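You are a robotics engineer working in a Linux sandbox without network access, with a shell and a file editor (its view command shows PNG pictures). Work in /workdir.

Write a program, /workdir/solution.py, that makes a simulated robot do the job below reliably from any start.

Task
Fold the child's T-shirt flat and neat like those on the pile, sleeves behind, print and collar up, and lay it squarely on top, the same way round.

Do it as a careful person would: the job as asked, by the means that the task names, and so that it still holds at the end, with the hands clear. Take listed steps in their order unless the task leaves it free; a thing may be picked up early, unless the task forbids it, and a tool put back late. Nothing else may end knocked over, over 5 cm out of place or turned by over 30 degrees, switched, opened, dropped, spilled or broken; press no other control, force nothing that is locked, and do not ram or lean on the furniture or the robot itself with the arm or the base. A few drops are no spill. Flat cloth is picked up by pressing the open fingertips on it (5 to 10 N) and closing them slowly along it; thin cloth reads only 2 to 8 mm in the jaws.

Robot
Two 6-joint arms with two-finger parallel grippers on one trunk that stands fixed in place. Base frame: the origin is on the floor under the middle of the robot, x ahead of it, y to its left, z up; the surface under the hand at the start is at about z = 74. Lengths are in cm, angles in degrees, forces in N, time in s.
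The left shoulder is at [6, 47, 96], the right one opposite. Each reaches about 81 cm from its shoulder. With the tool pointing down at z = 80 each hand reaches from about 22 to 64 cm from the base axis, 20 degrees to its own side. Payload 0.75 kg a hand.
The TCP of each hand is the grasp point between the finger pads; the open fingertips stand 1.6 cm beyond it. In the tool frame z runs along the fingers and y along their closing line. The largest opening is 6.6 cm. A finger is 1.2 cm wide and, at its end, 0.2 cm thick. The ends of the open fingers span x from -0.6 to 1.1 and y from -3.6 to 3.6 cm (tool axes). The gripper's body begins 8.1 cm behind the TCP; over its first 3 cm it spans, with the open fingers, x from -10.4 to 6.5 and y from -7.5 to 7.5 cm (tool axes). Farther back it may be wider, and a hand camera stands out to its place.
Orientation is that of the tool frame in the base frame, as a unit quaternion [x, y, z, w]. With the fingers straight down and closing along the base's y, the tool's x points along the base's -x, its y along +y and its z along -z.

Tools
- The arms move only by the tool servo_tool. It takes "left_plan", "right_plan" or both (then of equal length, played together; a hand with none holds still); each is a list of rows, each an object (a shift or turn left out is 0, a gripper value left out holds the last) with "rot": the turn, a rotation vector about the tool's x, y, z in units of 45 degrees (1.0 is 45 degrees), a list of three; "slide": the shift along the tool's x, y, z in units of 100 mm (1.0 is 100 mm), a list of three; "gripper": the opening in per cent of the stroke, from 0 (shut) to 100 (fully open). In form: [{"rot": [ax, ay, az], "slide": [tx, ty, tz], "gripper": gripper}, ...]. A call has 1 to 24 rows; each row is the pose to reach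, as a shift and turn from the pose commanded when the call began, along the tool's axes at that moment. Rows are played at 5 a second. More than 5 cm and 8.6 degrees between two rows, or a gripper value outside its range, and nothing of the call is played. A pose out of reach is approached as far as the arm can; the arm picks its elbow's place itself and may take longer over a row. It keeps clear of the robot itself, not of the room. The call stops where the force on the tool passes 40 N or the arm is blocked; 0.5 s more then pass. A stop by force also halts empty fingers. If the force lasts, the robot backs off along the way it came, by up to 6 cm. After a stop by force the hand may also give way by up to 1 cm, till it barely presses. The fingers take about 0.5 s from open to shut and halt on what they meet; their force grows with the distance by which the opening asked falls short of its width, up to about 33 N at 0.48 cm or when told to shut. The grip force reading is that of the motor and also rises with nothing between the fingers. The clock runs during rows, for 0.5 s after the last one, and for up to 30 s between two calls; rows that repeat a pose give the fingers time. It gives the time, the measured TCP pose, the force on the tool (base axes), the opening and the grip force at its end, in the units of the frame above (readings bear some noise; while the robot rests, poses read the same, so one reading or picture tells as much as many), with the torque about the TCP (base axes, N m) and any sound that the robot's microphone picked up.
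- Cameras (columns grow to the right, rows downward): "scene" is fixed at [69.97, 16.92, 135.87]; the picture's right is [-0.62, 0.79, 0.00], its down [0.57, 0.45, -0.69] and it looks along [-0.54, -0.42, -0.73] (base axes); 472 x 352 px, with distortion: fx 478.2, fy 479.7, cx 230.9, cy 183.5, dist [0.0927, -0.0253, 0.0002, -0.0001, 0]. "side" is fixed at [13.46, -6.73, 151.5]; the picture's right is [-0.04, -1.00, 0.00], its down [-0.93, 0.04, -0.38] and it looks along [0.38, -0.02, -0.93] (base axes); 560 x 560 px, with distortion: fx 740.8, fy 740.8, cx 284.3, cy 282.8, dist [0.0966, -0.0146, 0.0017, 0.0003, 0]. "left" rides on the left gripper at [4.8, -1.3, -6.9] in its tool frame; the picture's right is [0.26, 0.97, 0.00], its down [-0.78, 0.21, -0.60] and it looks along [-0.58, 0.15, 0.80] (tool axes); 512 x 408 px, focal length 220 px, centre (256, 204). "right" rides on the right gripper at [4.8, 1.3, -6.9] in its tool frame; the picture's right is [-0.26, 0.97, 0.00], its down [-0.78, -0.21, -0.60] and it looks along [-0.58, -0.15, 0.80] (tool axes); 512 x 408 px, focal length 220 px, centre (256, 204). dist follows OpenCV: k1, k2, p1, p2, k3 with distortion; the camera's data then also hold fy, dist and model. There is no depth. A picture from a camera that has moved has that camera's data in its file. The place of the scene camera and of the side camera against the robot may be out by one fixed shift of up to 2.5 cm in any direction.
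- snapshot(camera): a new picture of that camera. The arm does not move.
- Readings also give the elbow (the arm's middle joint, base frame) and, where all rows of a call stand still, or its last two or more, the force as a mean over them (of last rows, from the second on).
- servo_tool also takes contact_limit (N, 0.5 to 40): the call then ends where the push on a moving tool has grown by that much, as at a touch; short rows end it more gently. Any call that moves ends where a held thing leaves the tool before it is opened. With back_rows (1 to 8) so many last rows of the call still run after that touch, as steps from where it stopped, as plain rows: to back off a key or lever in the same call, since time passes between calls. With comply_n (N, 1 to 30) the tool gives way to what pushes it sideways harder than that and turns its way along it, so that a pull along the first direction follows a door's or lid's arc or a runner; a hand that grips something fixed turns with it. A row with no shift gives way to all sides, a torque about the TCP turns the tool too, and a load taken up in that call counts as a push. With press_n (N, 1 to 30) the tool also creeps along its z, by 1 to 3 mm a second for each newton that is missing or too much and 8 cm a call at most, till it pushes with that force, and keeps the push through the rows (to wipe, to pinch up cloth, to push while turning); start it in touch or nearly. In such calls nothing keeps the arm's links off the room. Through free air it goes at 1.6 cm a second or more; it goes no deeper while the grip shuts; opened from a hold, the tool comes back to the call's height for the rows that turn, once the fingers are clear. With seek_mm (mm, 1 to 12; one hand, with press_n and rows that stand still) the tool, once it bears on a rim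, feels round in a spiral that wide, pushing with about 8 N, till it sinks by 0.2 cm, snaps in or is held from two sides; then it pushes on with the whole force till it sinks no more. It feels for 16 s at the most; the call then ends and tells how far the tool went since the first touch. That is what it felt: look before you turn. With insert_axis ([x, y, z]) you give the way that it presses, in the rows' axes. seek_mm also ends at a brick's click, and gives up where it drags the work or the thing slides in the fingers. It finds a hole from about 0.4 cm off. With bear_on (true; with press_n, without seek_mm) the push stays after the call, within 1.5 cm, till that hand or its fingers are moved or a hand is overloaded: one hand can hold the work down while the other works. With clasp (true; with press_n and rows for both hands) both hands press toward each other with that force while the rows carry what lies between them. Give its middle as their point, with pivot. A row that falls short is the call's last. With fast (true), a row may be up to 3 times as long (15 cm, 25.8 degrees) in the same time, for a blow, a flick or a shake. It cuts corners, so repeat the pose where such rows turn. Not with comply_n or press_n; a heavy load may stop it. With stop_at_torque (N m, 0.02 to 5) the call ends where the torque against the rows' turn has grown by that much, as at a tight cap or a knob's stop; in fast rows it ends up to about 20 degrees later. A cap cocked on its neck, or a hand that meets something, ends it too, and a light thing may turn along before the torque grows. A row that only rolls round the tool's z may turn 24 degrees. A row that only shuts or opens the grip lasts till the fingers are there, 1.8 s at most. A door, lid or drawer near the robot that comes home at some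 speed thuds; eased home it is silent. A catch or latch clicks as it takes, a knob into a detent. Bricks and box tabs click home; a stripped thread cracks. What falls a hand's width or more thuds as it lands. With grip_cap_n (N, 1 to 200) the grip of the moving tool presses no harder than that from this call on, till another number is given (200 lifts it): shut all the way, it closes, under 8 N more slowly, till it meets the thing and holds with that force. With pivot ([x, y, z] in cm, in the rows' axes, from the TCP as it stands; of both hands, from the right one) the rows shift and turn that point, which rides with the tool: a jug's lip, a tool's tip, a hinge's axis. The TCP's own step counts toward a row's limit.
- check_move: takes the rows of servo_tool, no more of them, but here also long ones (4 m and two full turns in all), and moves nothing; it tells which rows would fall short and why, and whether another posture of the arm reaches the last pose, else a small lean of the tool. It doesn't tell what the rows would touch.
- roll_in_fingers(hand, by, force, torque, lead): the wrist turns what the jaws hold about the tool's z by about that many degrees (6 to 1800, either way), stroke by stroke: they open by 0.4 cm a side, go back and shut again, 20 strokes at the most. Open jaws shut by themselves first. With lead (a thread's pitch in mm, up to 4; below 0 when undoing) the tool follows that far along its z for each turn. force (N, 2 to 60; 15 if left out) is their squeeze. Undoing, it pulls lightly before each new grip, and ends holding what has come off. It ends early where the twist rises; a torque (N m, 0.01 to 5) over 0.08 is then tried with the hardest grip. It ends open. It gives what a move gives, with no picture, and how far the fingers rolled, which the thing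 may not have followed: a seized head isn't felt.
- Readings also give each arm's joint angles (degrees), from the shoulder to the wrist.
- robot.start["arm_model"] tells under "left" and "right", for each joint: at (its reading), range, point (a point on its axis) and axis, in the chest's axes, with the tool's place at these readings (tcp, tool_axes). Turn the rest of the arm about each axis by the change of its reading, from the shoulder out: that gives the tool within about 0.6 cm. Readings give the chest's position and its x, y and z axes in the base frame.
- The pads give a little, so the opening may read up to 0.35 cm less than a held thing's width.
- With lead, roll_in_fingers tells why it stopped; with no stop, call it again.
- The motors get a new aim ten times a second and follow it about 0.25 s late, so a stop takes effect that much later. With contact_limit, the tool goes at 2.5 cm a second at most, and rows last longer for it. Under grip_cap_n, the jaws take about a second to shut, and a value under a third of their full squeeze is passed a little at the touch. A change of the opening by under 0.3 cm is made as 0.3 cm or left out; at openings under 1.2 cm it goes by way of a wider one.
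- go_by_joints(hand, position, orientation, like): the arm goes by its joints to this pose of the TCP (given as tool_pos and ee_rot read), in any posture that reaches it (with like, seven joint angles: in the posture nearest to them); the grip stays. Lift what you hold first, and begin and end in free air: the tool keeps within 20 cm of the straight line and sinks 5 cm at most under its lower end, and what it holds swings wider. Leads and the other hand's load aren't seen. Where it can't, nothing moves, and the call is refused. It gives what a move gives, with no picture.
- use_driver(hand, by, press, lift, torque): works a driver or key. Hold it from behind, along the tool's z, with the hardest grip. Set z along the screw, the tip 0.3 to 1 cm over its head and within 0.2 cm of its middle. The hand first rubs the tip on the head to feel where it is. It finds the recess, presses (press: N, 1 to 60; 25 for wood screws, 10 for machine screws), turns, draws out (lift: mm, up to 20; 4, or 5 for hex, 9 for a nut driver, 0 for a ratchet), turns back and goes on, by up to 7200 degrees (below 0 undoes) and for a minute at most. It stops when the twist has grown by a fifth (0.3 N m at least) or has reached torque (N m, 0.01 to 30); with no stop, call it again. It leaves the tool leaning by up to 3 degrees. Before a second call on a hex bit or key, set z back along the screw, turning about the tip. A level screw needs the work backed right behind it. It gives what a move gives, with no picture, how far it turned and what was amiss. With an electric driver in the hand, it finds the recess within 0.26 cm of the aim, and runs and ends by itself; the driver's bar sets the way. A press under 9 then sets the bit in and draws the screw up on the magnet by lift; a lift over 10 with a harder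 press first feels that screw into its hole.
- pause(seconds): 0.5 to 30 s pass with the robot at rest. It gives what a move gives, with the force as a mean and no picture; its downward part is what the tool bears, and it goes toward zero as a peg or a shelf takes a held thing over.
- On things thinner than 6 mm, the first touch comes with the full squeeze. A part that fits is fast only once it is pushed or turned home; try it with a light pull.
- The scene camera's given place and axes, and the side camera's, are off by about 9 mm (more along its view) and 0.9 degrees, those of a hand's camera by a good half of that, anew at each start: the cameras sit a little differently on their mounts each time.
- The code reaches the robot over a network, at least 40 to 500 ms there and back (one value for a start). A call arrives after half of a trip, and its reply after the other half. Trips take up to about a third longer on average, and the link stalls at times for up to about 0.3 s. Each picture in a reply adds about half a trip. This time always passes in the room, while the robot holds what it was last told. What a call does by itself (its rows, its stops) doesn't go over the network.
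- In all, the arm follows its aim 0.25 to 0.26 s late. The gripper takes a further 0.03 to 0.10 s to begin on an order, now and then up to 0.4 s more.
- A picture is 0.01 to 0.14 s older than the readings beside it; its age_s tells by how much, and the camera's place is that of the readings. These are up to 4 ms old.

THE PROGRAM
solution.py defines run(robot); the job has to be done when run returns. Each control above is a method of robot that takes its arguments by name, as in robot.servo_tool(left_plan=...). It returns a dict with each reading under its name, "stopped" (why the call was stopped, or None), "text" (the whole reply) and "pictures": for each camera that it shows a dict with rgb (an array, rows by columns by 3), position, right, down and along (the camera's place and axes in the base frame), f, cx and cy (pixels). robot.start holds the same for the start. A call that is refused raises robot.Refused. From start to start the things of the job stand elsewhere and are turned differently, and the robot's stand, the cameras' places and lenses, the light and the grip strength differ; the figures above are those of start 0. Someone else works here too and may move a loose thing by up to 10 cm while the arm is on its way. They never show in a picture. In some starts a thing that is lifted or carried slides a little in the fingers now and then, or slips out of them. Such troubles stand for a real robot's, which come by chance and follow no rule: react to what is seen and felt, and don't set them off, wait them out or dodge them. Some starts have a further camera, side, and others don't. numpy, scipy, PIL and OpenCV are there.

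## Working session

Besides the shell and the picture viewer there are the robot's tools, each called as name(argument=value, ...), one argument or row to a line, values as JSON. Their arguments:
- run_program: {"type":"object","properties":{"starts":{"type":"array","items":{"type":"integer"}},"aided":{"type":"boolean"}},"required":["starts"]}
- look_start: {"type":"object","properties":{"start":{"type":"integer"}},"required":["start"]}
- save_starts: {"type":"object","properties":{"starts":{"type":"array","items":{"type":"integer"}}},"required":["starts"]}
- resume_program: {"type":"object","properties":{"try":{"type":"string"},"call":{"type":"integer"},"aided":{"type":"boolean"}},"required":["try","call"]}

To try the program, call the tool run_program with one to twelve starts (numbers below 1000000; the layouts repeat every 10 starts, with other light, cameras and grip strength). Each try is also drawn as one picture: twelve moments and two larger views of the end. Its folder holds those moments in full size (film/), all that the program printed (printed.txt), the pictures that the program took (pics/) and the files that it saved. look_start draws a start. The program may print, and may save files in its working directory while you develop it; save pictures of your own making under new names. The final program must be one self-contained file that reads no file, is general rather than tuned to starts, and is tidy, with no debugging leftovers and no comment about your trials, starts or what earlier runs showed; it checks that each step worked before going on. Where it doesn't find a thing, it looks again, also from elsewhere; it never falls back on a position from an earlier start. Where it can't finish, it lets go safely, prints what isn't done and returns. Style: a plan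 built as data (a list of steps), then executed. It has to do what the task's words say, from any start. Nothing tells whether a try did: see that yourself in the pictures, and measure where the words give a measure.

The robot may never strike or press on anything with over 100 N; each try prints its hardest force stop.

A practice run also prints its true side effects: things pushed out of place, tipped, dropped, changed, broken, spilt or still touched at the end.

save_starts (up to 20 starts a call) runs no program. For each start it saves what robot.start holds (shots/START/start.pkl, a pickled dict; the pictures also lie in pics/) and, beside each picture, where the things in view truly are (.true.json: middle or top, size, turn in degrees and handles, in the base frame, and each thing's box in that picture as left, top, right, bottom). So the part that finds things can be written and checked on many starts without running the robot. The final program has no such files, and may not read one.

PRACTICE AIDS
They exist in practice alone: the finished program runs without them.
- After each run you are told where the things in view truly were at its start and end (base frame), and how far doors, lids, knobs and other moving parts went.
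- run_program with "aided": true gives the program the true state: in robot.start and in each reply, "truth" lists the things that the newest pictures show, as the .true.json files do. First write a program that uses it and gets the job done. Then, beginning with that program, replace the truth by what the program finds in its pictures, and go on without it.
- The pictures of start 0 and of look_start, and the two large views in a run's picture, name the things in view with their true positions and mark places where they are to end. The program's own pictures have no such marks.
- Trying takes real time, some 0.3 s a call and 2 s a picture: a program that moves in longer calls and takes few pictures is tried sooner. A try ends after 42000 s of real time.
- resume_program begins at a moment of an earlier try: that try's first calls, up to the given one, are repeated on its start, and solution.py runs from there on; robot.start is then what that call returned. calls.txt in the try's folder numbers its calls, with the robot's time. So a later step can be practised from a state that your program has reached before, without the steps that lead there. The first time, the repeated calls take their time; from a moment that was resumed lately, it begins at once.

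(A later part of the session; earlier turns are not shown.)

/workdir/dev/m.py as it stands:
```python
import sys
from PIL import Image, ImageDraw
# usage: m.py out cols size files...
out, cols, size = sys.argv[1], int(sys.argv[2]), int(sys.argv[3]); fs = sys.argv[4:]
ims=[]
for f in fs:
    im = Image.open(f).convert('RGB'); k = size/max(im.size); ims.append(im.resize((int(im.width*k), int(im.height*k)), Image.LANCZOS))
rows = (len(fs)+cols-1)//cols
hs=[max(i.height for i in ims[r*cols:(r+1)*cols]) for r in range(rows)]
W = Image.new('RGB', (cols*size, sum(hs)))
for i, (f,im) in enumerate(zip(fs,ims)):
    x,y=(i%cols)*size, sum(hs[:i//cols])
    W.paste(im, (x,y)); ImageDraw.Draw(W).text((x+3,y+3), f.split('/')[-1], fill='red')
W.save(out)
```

run_program(
  starts=[0,1,2],
  aided=true,
)

```text
start 0: the program ran to its end; ended at 22 s after 20 calls; force stops 0; side effects: none; picture: runs/003_start0/film.png
truly, at the start (base frame, cm): teal class t-shirt middle [42.6, -0.9, 74.2], its own corners (two of the hem, then the upper outer ends) [[20.0, -18.2, 74.2], [19.0, 15.1, 74.2], [53.3, 24.7, 74.3], [54.8, -25.8, 74.3]], the middle of its top edge [62.9, -0.3, 74.2], 100% lying open; folded class t-shirt middle [41.8, -45.9, 77.1], turned -74.0 degrees; folded class t-shirt middle [42.8, -44.7, 75.0], turned -77.0 degrees
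truly, at the end (base frame, cm): teal class t-shirt middle [42.6, -0.9, 74.2], its own corners (two of the hem, then the upper outer ends) [[20.0, -18.2, 74.2], [19.0, 15.1, 74.2], [53.3, 24.7, 74.3], [54.8, -25.8, 74.2]], the middle of its top edge [62.9, -0.3, 74.2], 100% lying open; folded class t-shirt middle [41.8, -45.9, 77.1], turned -74.0 degrees; folded class t-shirt middle [42.8, -44.7, 75.0], turned -77.0 degrees
3] re=[ 0.2  0.9 -0.2] F=[9.1, -6.2, -1.4] w=6.59 g=0.0
    r p=[ 25.36 -14.32  76.06] e=[0.49 0.08 0.16] re=[ 0.2 -0.6 -0.2] F=[1.0, -1.2, 8.8] w=6.59 g=0.0
[4] close real=30.5 t=10.2 stop=None
    l p=[40.03 21.96 91.48] e=[ 0.03 -0.04 -0.52] re=[ 0.2  0.9 -0.2] F=[8.3, -6.2, -2.1] w=6.59 g=0.0
    r p=[ 25.38 -14.32  76.05] e=[0.51 0.08 0.15] re=[ 0.1 -0.7 -0.2] F=[-0.9, -2.7, 11.5] w=0.0 g=25.5
[7] lift real=9.0 t=12.4 stop=None
    l p=[40.03 21.96 91.5 ] e=[ 0.03 -0.04 -0.5 ] re=[ 0.2  0.9 -0. ] F=[7.4, -4.3, -1.1] w=6.59 g=0.1
    r p=[ 24.99 -13.07  83.04] e=[ 0.18 -0.67 -0.96] re=[-1.5  0.  -0.2] F=[0.3, -0.8, -7.5] w=0.0 g=25.5
   TRUTH {'centre': [42.6, -0.9, 74.2], 'corners': [[19.0, 15.1, 74.2], [20.0, -18.2, 74.2], [54.8, -25.8, 74.2], [53.3, 24.7, 74.3]], 'top_z': 75.0, 'own_corners': [[20.0, -18.2, 74.2], [19.0, 15.1, 74.2], [53.3, 24.7, 74.3], [54.8, -25.8, 74.2]], 'lies_open': 1.0, 'neck': [62.9, -0.3, 74.2]}
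[11] lift real=5.1 t=14.9 stop=None
    l p=[40.02 21.97 91.52] e=[ 0.02 -0.03 -0.48] re=[ 0.2  0.8 -0. ] F=[5.2, -5.8, -1.6] w=6.59 g=0.1
    r p=[26.78 -6.87 94.7 ] e=[ 0.14 -0.52 -0.3 ] re=[-0.4 -0.7 -0.2] F=[-6.2, -12.3, -2.2] w=0.0 g=26.3
   TRUTH {'centre': [42.6, -0.9, 74.2], 'corners': [[19.0, 15.1, 74.2], [20.0, -18.2, 74.2], [54.8, -25.8, 74.2], [53.3, 24.7, 74.3]], 'top_z': 75.0, 'own_corners': [[20.0, -18.2, 74.2], [19.0, 15.1, 74.2], [53.3, 24.7, 74.3], [54.8, -25.8, 74.2]], 'lies_open': 1.0, 'neck': [62.9, -0.3, 74.2]}
[15] over real=4.8 t=17.5 stop=None
    l p=[40.02 21.96 91.57] e=[ 0.02 -0.04 -0.43] re=[ 0.2  0.8 -0. ] F=[5.7, -3.9, -2.3] w=6.59 g=0.1
    r p=[29.68  1.37 79.08] e=[ 0.27 -0.37  0.08] re=[-0.9 -0.4 -0.2] F=[-6.0, -14.3, 2.9] w=0.0 g=25.7
[16] go real=5.4 t=19.7 stop=None
    l p=[40.02 21.96 91.59] e=[ 0.02 -0.04 -0.41] re=[ 0.2  0.8 -0. ] F=[5.5, -4.2, -1.2] w=6.59 g=0.1
    r p=[29.72  1.38 79.04] e=[ 0.31 -0.36  0.04] re=[-1.1 -0.6 -0.2] F=[-2.0, -5.9, 0.1] w=6.59 g=0.0
[17] go real=4.1 t=21.7 stop=None
    l p=[40.02 21.96 91.61] e=[ 0.02 -0.04 -0.39] re=[ 0.2  0.8 -0. ] F=[5.6, -3.1, -1.8] w=6.59 g=0.0
    r p=[ 30.42 -24.5   91.84] e=[ 0.42  0.5  -0.16] re=[-0.4 -0.1 -0.2] F=[7.3, 7.1, -1.1] w=6.59 g=0.1
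   TRUTH {'centre': [42.6, -0.9, 74.2], 'corners': [[19.0, 15.1, 74.2], [20.0, -18.2, 74.2], [54.8, -25.8, 74.2], [53.3, 24.7, 74.3]], 'top_z': 75.0, 'own_corners': [[20.0, -18.2, 74.2], [19.0, 15.1, 74.2], [53.3, 24.7, 74.3], [54.8, -25.8, 74.2]], 'lies_open': 1.0, 'neck': [62.9, -0.3, 74.2]}

start 1: the program ran to its end; ended at 21 s after 19 calls; force stops 0; side effects: none; picture: runs/003_start1/film.png
truly, at the start (base frame, cm): teal class t-shirt middle [42.3, 14.7, 74.2], its own corners (two of the hem, then the upper outer ends) [[19.4, -2.3, 74.2], [18.9, 31.0, 74.2], [53.3, 40.1, 74.2], [54.2, -10.3, 74.3]], the middle of its top edge [62.6, 15.0, 74.2], 100% lying open; folded class t-shirt middle [45.2, -32.6, 77.1], turned -118.0 degrees; folded class t-shirt middle [46.1, -32.3, 75.0], turned -121.0 degrees
truly, at the end (base frame, cm): teal class t-shirt middle [44.0, 14.9, 74.6], its own corners (two of the hem, then the upper outer ends) [[27.4, -2.0, 74.2], [23.1, 26.6, 74.2], [49.4, 38.1, 74.1], [50.5, -6.8, 74.3]], the middle of its top edge [62.3, 16.2, 74.2], 79% lying open; folded class t-shirt middle [45.2, -32.6, 77.1], turned -118.0 degrees; folded class t-shirt middle [46.1, -32.3, 75.0], turned -121.0 degrees
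.2
    r p=[ 27.81  -7.39 104.16] e=[-0.01 -0.01 -0.01] re=[-0.1  0.1 -0.1] F=[-0.7, -0.5, -0.4] w=6.59 g=0.2
   TRUTH {'centre': [42.2, 14.5, 74.4], 'corners': [[21.3, 30.6, 74.2], [21.4, -1.9, 74.2], [52.0, -9.0, 74.2], [50.1, 38.1, 74.2]], 'top_z': 76.4, 'own_corners': [[21.4, -1.9, 74.2], [21.3, 30.6, 74.2], [50.1, 38.1, 74.2], [52.0, -9.0, 74.2]], 'lies_open': 0.93, 'neck': [62.4, 15.4, 74.2]}
[7] go real=24.5 t=10.3 stop=None
    l p=[41.2  14.51 75.9 ] e=[ 0.05 -0.17 -0.68] re=[-0.1 -0.3 -0.2] F=[3.8, -4.3, -1.8] w=0.38 g=33.4
    r p=[ 27.81  -7.39 104.16] e=[-0.01 -0.01 -0.01] re=[-0.1  0.1 -0.1] F=[0.1, -1.3, 0.4] w=6.59 g=0.1
[8] turn real=48.1 t=12.6 stop=None
    l p=[43.95 14.59 76.34] e=[-0.2  -0.09 -0.24] re=[ 0.1 -0.3 -1. ] F=[-10.7, 9.2, 3.0] w=0.38 g=33.2
    r p=[ 27.81  -7.39 104.16] e=[-0.01 -0.01 -0.01] re=[-0.1  0.1 -0.1] F=[0.4, -1.5, -0.9] w=6.59 g=0.0
   TRUTH {'centre': [43.5, 14.5, 74.5], 'corners': [[22.7, 28.0, 74.3], [23.6, -0.9, 74.2], [51.4, -8.7, 74.2], [50.8, 37.5, 74.1]], 'top_z': 77.3, 'own_corners': [[23.6, -0.9, 74.2], [22.7, 28.0, 74.3], [49.9, 38.4, 74.2], [51.4, -8.7, 74.2]], 'lies_open': 0.85, 'neck': [62.8, 15.3, 74.2]}
[12] turn real=54.3 t=15.8 stop=None
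    l p=[44.08 14.6  76.32] e=[-0.07 -0.08 -0.26] re=[ 0.1 -0.1 -1. ] F=[-6.9, 6.9, 3.0] w=0.36 g=32.8
    r p=[ 27.81  -7.39 104.16] e=[-0.01 -0.01 -0.01] re=[-0.1  0.1 -0.1] F=[0.5, -0.9, -0.9] w=6.59 g=0.0
   TRUTH {'centre': [44.1, 14.4, 74.7], 'corners': [[24.0, 26.5, 74.2], [26.0, -1.3, 74.2], [52.5, -6.1, 74.2], [51.4, 36.3, 74.2]], 'top_z': 77.6, 'own_corners': [[26.0, -1.3, 74.2], [24.0, 26.5, 74.2], [49.5, 38.0, 74.2], [50.8, -7.9, 74.3]], 'lies_open': 0.8, 'neck': [62.7, 15.4, 74.2]}
[16] go real=26.3 t=18.1 stop=None
    l p=[44.11 14.6  76.33] e=[-0.04 -0.08 -0.25] re=[ 0.1 -0.1 -0.3] F=[-8.8, 7.3, 2.6] w=6.54 g=0.0
    r p=[ 27.81  -7.4  104.16] e=[-0.01 -0.02 -0.01] re=[-0.1  0.1 -0.1] F=[-1.1, -0.9, -0.6] w=6.59 g=0.0
[17] go real=27.1 t=20.1 stop=None
    l p=[35.2  34.87 94.38] e=[ 0.2  -0.13 -0.62] re=[ 0.  -0.2 -0. ] F=[9.7, -3.9, -1.2] w=6.57 g=0.0
    r p=[ 27.8   -7.39 104.16] e=[-0.02 -0.01 -0.01] re=[-0.1  0.1 -0.1] F=[-0.9, 0.3, -0.8] w=6.59 g=0.1
   TRUTH {'centre': [44.0, 14.9, 74.6], 'corners': [[23.1, 26.6, 74.2], [27.4, -2.0, 74.2], [63.8, 11.0, 74.2], [48.2, 38.6, 74.2]], 'top_z': 77.7, 'own_corners': [[27.4, -2.0, 74.2], [23.1, 26.6, 74.2], [49.4, 38.1, 74.1], [50.5, -6.8, 74.3]], 'lies_open': 0.79, 'neck': [62.3, 16.2, 74.2]}

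start 2: the program ran to its end; ended at 27 s after 23 calls; force stops 0; side effects: none; picture: runs/003_start2/film.png
truly, at the start (base frame, cm): teal class t-shirt middle [48.4, 10.5, 74.2], its own corners (two of the hem, then the upper outer ends) [[26.3, -7.4, 74.2], [24.3, 25.8, 74.2], [58.4, 36.4, 74.3], [61.3, -14.0, 74.3]], the middle of its top edge [68.7, 11.7, 74.2], 100% lying open; folded class t-shirt middle [43.3, -32.3, 77.1], turned -106.0 degrees; folded class t-shirt middle [44.3, -32.2, 75.0], turned -109.0 degrees
truly, at the end (base frame, cm): teal class t-shirt middle [47.9, 8.8, 74.6], its own corners (two of the hem, then the upper outer ends) [[26.0, -5.4, 74.2], [34.4, 26.3, 74.3], [47.1, 27.8, 74.1], [61.8, -12.9, 74.2]], the middle of its top edge [66.9, 13.3, 74.2], 83% lying open; folded class t-shirt middle [43.3, -32.3, 77.1], turned -106.0 degrees; folded class t-shirt middle [44.3, -32.2, 75.0], turned -109.0 degrees
 -5.0, 74.2], [29.2, 28.1, 74.2], [56.1, 36.7, 74.2], [61.6, -13.3, 74.2]], 'lies_open': 0.99, 'neck': [67.6, 12.7, 74.2]}
[8] lift real=38.4 t=15.4 stop=None
    l p=[46.12 22.66 79.47] e=[-0.45  0.21 -1.53] re=[0.5 1.6 0.2] F=[-1.0, 0.7, -7.1] w=0.5 g=17.8
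    r p=[ 34.92 -11.93  91.56] e=[-0.08  0.07 -0.44] re=[-0.2  0.5  0.2] F=[6.0, 7.4, -1.6] w=6.6 g=0.0
   TRUTH {'centre': [48.2, 10.9, 74.6], 'corners': [[26.1, -5.1, 74.2], [60.9, -13.8, 74.3], [67.7, 19.0, 74.2], [29.8, 28.0, 74.3]], 'top_z': 79.4, 'own_corners': [[26.1, -5.1, 74.2], [29.8, 28.0, 74.3], [52.5, 35.4, 74.5], [61.8, -12.9, 74.2]], 'lies_open': 0.95, 'neck': [67.0, 13.3, 74.2]}
[12] lift real=28.1 t=18.2 stop=None
    l p=[46.74 18.52 81.82] e=[-0.06  0.07 -0.18] re=[-0.3  0.3  0.1] F=[-11.9, 8.2, 1.5] w=0.5 g=17.5
    r p=[ 34.9  -11.95  91.6 ] e=[-0.1   0.05 -0.4 ] re=[-0.2  0.5  0.2] F=[5.3, 5.9, -1.3] w=6.6 g=0.1
   TRUTH {'centre': [48.2, 9.7, 75.0], 'corners': [[26.1, -5.0, 74.2], [60.9, -13.8, 74.3], [67.4, 19.0, 74.2], [34.0, 27.1, 74.2]], 'top_z': 81.8, 'own_corners': [[26.1, -5.0, 74.2], [34.0, 27.1, 74.2], [48.6, 31.1, 74.3], [61.8, -12.9, 74.2]], 'lies_open': 0.87, 'neck': [66.9, 13.3, 74.2]}
[16] lift real=31.1 t=21.0 stop=None
    l p=[47.25 13.45 77.84] e=[ 0.16 -0.01 -0.16] re=[-0.2  0.3  0.2] F=[-12.5, 11.1, 2.3] w=0.5 g=17.6
    r p=[ 34.9  -11.95  91.63] e=[-0.1   0.05 -0.37] re=[-0.1  0.4  0.2] F=[5.4, 4.8, -1.5] w=6.6 g=0.0
   TRUTH {'centre': [48.3, 8.6, 74.6], 'corners': [[26.1, -5.0, 74.2], [60.9, -13.8, 74.3], [67.3, 19.0, 74.7], [36.5, 25.6, 74.9]], 'top_z': 78.6, 'own_corners': [[26.1, -5.0, 74.2], [36.5, 25.6, 74.9], [47.1, 27.7, 74.4], [61.8, -12.9, 74.2]], 'lies_open': 0.81, 'neck': [66.9, 13.3, 74.2]}
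[20] go real=26.7 t=23.5 stop=None
    l p=[47.34 13.46 77.82] e=[ 0.25 -0.   -0.18] re=[0.1 0.1 0.2] F=[-10.0, 9.1, 2.8] w=6.6 g=0.1
    r p=[ 34.9  -11.95  91.65] e=[-0.1   0.05 -0.35] re=[-0.1  0.4  0.2] F=[4.2, 4.7, -1.3] w=6.6 g=0.1
[21] go real=28.1 t=25.8 stop=None
    l p=[35.29 34.83 99.44] e=[ 0.29 -0.17 -0.56] re=[-0.2  0.1  0.2] F=[9.6, -4.1, 1.7] w=6.6 g=0.0
    r p=[ 34.91 -11.93  91.7 ] e=[-0.09  0.07 -0.3 ] re=[0.  0.5 0.1] F=[3.9, 4.3, -1.6] w=6.6 g=0.0
   TRUTH {'centre': [47.9, 8.8, 74.6], 'corners': [[26.0, -5.4, 74.2], [60.9, -13.8, 74.3], [67.4, 19.0, 74.4], [34.4, 26.3, 74.3]], 'top_z': 78.7, 'own_corners': [[26.0, -5.4, 74.2], [34.4, 26.3, 74.3], [47.1, 27.8, 74.1], [61.8, -12.9, 74.2]], 'lies_open': 0.83, 'neck': [66.9, 13.3, 74.2]}
```

```bash
ls /workdir/runs
```

```text
002_start0
003_start0
003_start1
003_start2
```

```bash
cd /workdir/runs; for s in 0 1 2; do grep -o 'real=[0-9.]*' 003_start$s/printed.txt | cut -d= -f2 | paste -sd+ | python3 -c "print(eval(input()))"; done; head -20 003_start0/printed.txt | cut -c1-400; head -14 003_start2/printed.txt; cd ..; python3 dev/m.py v/a.png 4 400 $(ls runs/003_start1/pics/*.png | tail -n +5) ; python3 dev/m.py v/b.png 4 400 $(ls runs/003_start2/pics/*.png | tail -n +5);  python3 dev/m.py v/c.png 3 400 $(ls runs/003_start0/pics/*.png | tail -n +5| head -3)
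```

```text
88.1
312.40000000000003
280.2
right hand would fall short: row 1 (row 1: the arm is stretched; short by 33.1 cm and 0.0 degrees; no clear posture reaches the last pose from here)
[1] go real=5.5 t=3.1 stop=None
    l p=[40.06 21.93 91.43] e=[ 0.06 -0.07 -0.57] re=[ 0.3  1.  -0.2] F=[10.6, -7.8, -1.3] w=6.59 g=0.1
    r p=[ 40.26 -25.78  99.66] e=[0.01 0.01 0.02] re=[0. 0. 0.] F=[-3.0, -1.9, -1.5] w=6.59 g=0.1
[2] down real=9.4 t=7.0 stop=None
    l p=[40.04 21.95 91.47] e=[ 0.04 -0.05 -0.53] re=[ 0.2  0.9 -0.2] F=[9.7, -6.8, -1.6] w=6.59 g=0.1
    r p=[ 25.39 -14.29  76.31] e=[0.52 0.11 0.41] re=[ 0.3 -0.6 -0.4] F=[1.3, 0.9, 4.5] w=6.59 g=0.1
[3] press real=14.3 t=8.0 stop=None
    l p=[40.04 21.95 91.47] e=[ 0.04 -0.05 -0.53] re=[ 0.2  0.9 -0.2] F=[9.1, -6.2, -1.4] w=6.59 g=0.0
    r p=[ 25.36 -14.32  76.06] e=[0.49 0.08 0.16] re=[ 0.2 -0.6 -0.2] F=[1.0, -1.2, 8.8] w=6.59 g=0.0
[4] close real=30.5 t=10.2 stop=None
    l p=[40.03 21.96 91.48] e=[ 0.03 -0.04 -0.52] re=[ 0.2  0.9 -0.2] F=[8.3, -6.2, -2.1] w=6.59 g=0.0
    r p=[ 25.38 -14.32  76.05] e=[0.51 0.08 0.15] re=[ 0.1 -0.7 -0.2] F=[-0.9, -2.7, 11.5] w=0.0 g=25.5
[7] lift real=9.0 t=12.4 stop=None
    l p=[40.03 21.96 91.5 ] e=[ 0.03 -0.04 -0.5 ] re=[ 0.2  0.9 -0. ] F=[7.4, -4.3, -1.1] w=6.59 g=0.1
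    r p=[ 24.99 -13.07  83.04] e=[ 0.18 -0.67 -0.96] re=[-1.5  0.  -0.2] F=[0.3, -0.8, -7.5] w=0.0 g=25.5
   TRUTH {'centre': [42.6, -0.9, 74.2], 'corners': [[19.0, 15.1, 74.2], [20.0, -18.2, 74.2], [54.8, -25.8, 74.2], [53.3, 24.7, 74.3]], 'top_z': 75.0, 'own_corners': [[20.0, -18.2, 74.2], [19.0, 15.1, 74.2], [53.3, 24.7, 74.3], [54.8, -25.8, 74.2]], 'lies_open': 1.0, 'neck': [62.9, -0.3, 74.2]}
[11] lift real=5.1 t=14.9 stop=None
    l p=[40.02 21.97 91.52] e=[ 0.02 -0.03 -0.48] re=[ 0.2  0.8 -0. ] F=[5.2, -5.8, -1.6] w=6.59 g=0.1
    r p=[26.78 -6.87 94.7 ] e=[ 0.14 -0.52 -0.3 ] re=[-0.4 -0.7 -0.2] F=[-6.2, -12.3, -2.2] w=0.0 g=26.3
[1] go real=6.4 t=3.1 stop=None
    l p=[ 35.64  21.73 100.8 ] e=[-0.01  0.   -0.01] re=[0. 0. 0.] F=[0.3, -1.6, 1.2] w=6.6 g=0.0
    r p=[ 34.92 -11.86  91.47] e=[-0.08  0.14 -0.53] re=[-0.4  0.6  0.2] F=[9.7, 12.4, -0.1] w=6.6 g=0.0
[2] down real=10.7 t=7.0 stop=None
    l p=[46.33 24.72 76.17] e=[-0.1  -0.22  0.27] re=[-0.2  0.1 -0.3] F=[-8.2, 4.2, 3.2] w=6.6 g=0.1
    r p=[ 34.89 -11.9   91.49] e=[-0.11  0.1  -0.51] re=[-0.3  0.5  0.2] F=[8.3, 10.8, -0.2] w=6.6 g=0.1
[3] press real=25.4 t=8.5 stop=None
    l p=[46.42 24.66 75.84] e=[-0.01 -0.28 -0.06] re=[-0.4 -0.2 -0.2] F=[-10.3, 5.6, 14.8] w=6.6 g=0.1
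    r p=[ 34.89 -11.91  91.5 ] e=[-0.11  0.09 -0.5 ] re=[-0.3  0.5  0.2] F=[7.6, 9.9, -0.9] w=6.6 g=0.1
[4] close real=85.3 t=12.2 stop=None
    l p=[46.88 24.47 75.78] e=[ 0.45 -0.47 -0.12] re=[-0.8 -0.6  0. ] F=[-4.6, 3.1, 9.3] w=0.5 g=17.6
    r p=[ 34.92 -11.92  91.52] e=[-0.08  0.08 -0.48] re=[-0.2  0.5  0.2] F=[6.1, 8.5, -2.0] w=6.6 g=0.0
   TRUTH {'centre': [48.6, 11.2, 74.3], 'corners': [[26.1, -5.0, 74.2], [60.7, -14.1, 74.3], [68.6, 18.3, 74.2], [29.2, 28.1, 74.2]], 'top_z': 76.1, 'own_corners': [[26.1, -5.0, 74.2], [29.2, 28.1, 74.2], [56.1, 36.7, 74.2], [61.6, -13.3, 74.2]], 'lies_open': 0.99, 'neck': [67.6, 12.7, 74.2]}
[8] lift real=38.4 t=15.4 stop=None
```

View /workdir/v/a.png

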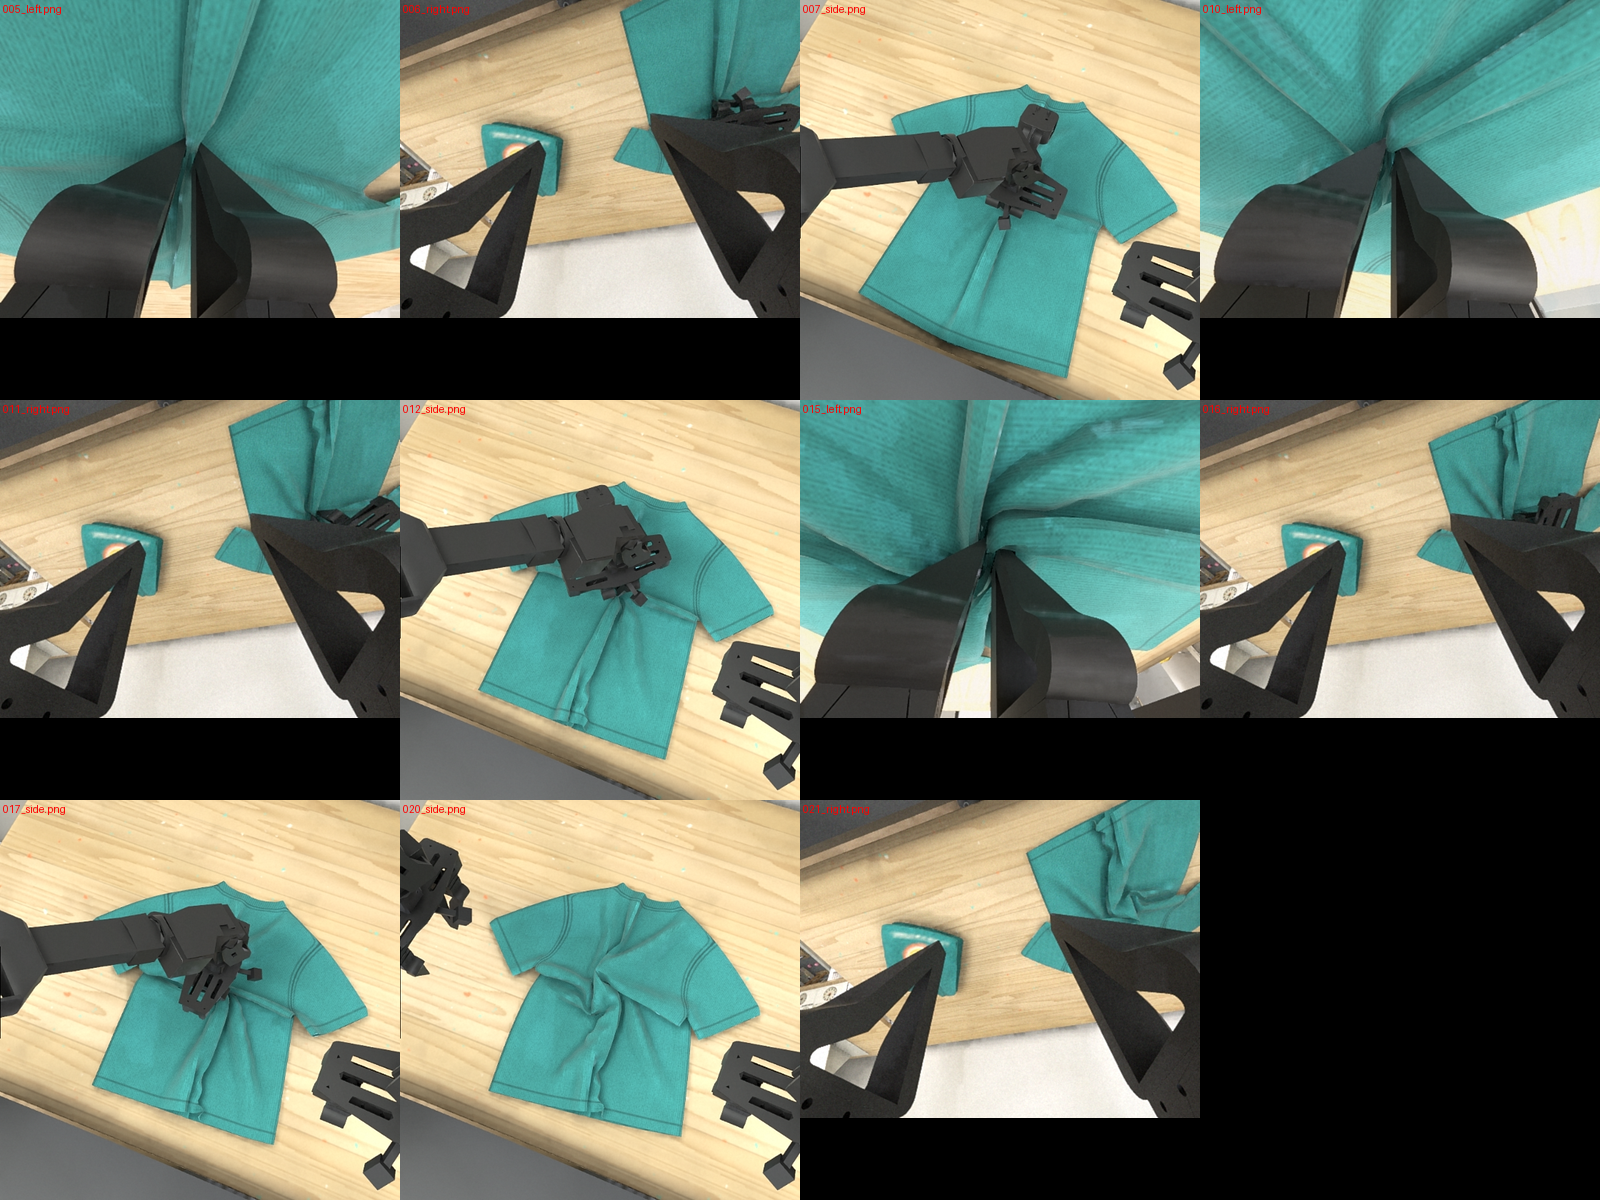

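View /workdir/v/b.png

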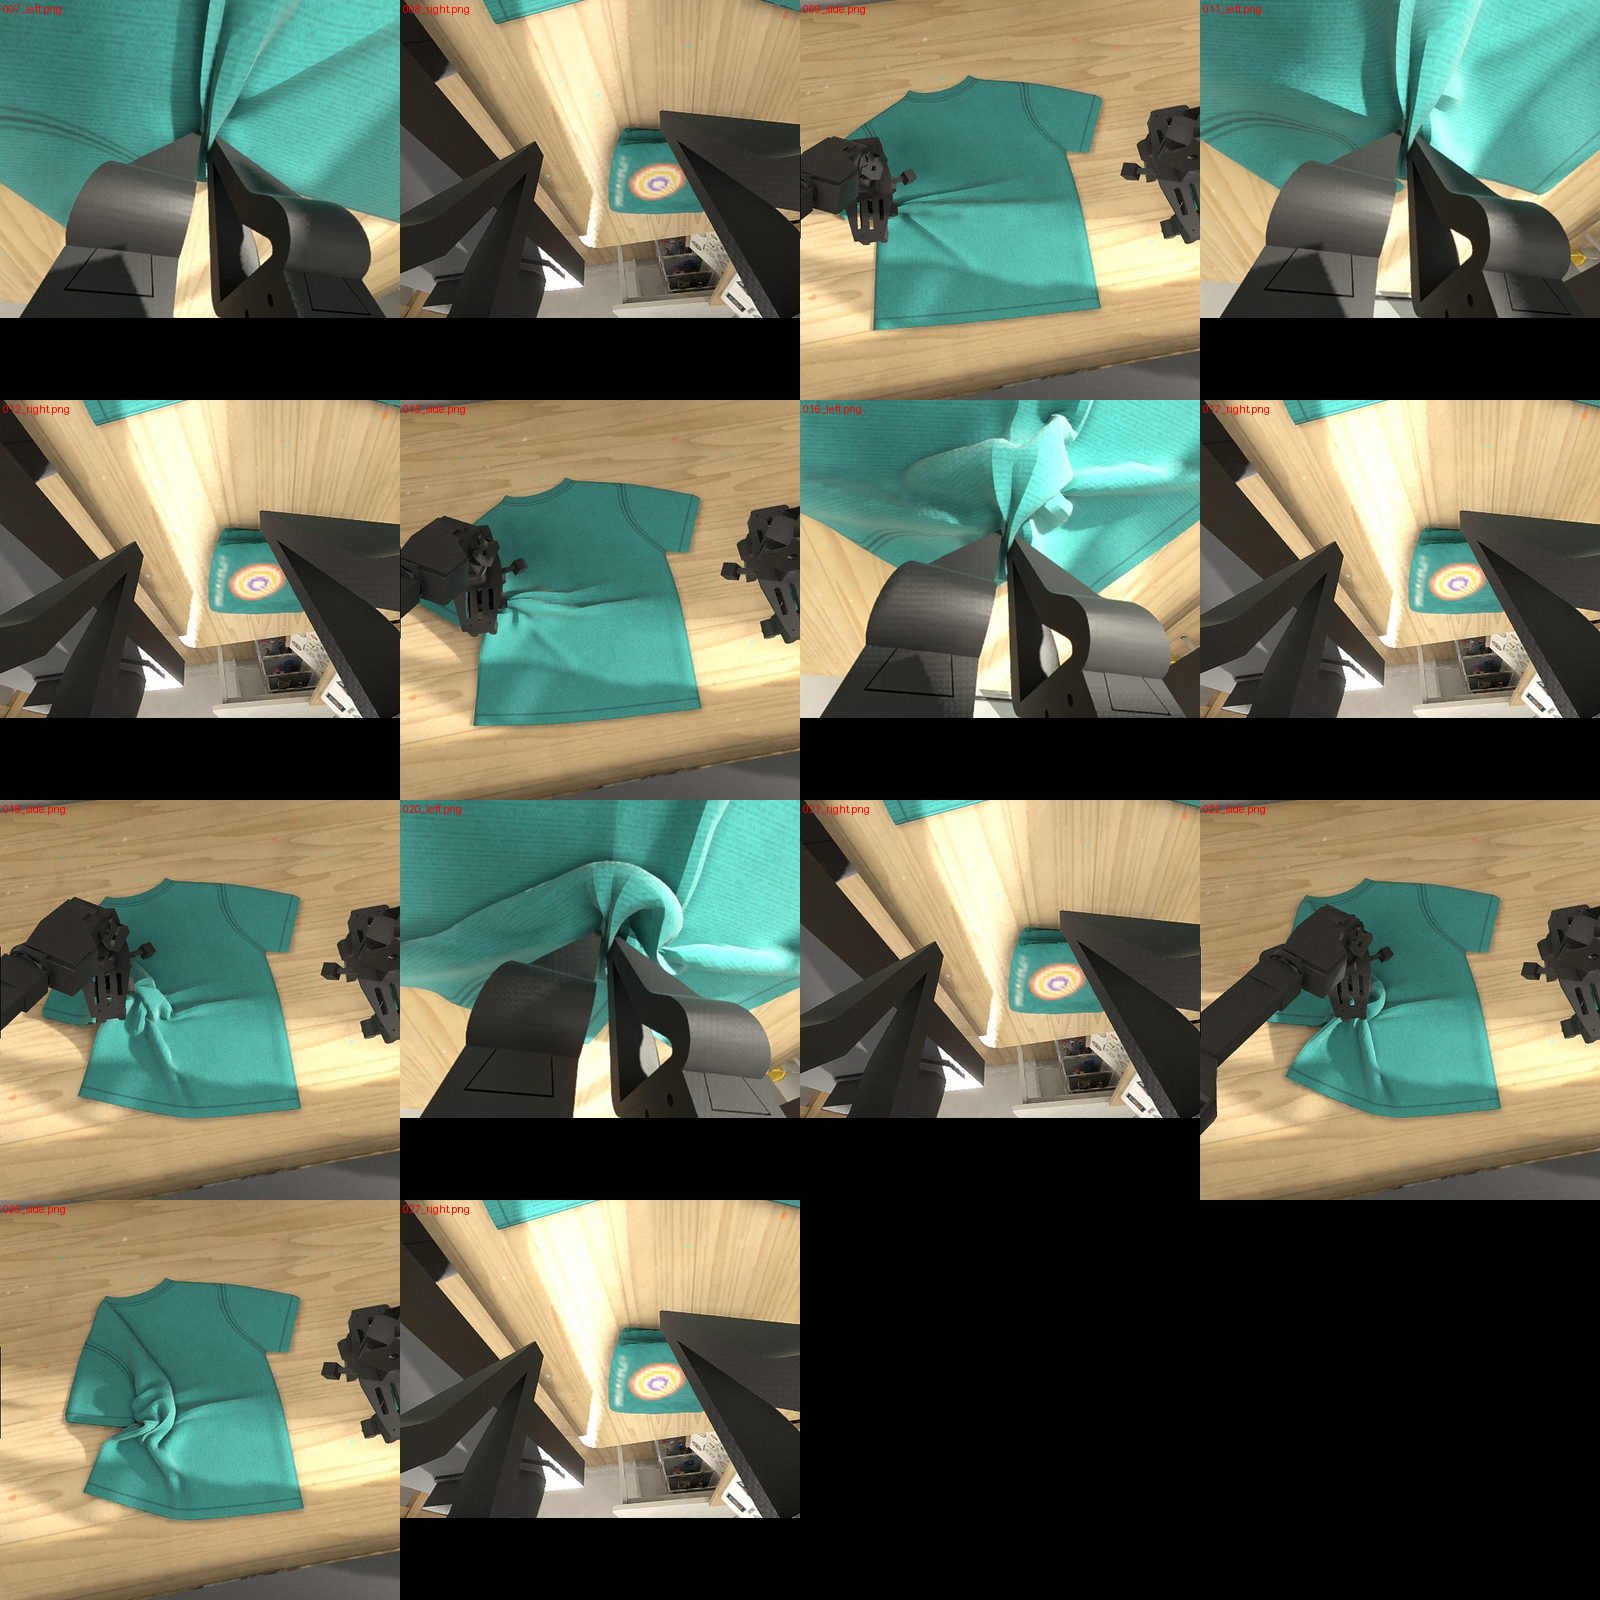

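View /workdir/v/c.png

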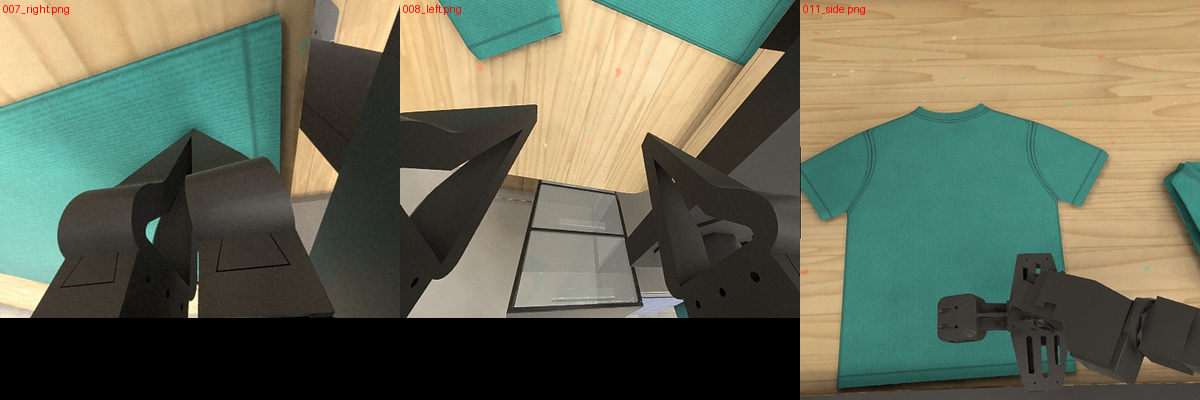

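```bash
cd /workdir/dev && cat > cam.py <<'EOF'
import numpy as np, cv2, json, pickle
from PIL import Image
def load(path):
    c = json.load(open(path[:-4] + '.json')); c['rgb'] = np.array(Image.open(path).convert('RGB')); return c
def axes(c): return np.array([c['right'], c['down'], c['along']], float)
def project(c, P):
    q = (np.atleast_2d(P) - np.array(c['position'])) @ axes(c).T
    x, y = q[:, 0] / q[:, 2], q[:, 1] / q[:, 2]
    if 'dist' in c:
        k1, k2, p1, p2, k3 = c['dist']; r2 = x * x + y * y; s = 1 + k1 * r2 + k2 * r2 * r2
        x, y = x * s + 2 * p1 * x * y + p2 * (r2 + 2 * x * x), y * s + p1 * (r2 + 2 * y * y) + 2 * p2 * x * y
    uv = np.c_[c['f'] * x + c['cx'], c.get('fy', c['f']) * y + c['cy']]
    uv[q[:, 2] < 1] = -1e4
    return uv
def ortho(c, z=74.2, x=(10, 95), y=(-85, 75), k=4):
    X, Y = np.meshgrid(np.arange(x[1], x[0], -1 / k), np.arange(y[1], y[0], -1 / k), indexing='ij')
    uv = project(c, np.c_[X.ravel(), Y.ravel(), np.full(X.size, z)]).astype(np.float32).reshape(*X.shape, 2)
    return cv2.remap(c['rgb'], uv[..., 0], uv[..., 1], cv2.INTER_LINEAR)
EOF
python3 -c "
from cam import *
rows=[]
for s in [0,4,6,8]:
    d=pickle.load(open(f'../shots/{s}/start.pkl','rb'))['pictures']
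    t=json.load(open(f'../shots/{s}/pics/000_side.true.json'))['things'][0]
    ims=[]
    for c in ['side','left','right']:
        im=ortho(d[c],k=3.3)
        for p in t['own_corners']+[t['neck']]: cv2.circle(im,(int((75-p[1])*3.3),int((95-p[0])*3.3)),3,(255,0,0),-1)
        for xx in range(20,95,10): cv2.putText(im,str(xx),(0,int((95-xx)*3.3)+3),0,0.3,(255,255,0))
        for yy in range(-80,75,20): cv2.putText(im,str(yy),(int((75-yy)*3.3)-6,8),0,0.3,(255,255,0))
        ims.append(im)
    rows.append(np.hstack(ims))
Image.fromarray(np.vstack(rows)).save('../v/a.png')
"
```

```text
(no output)
```

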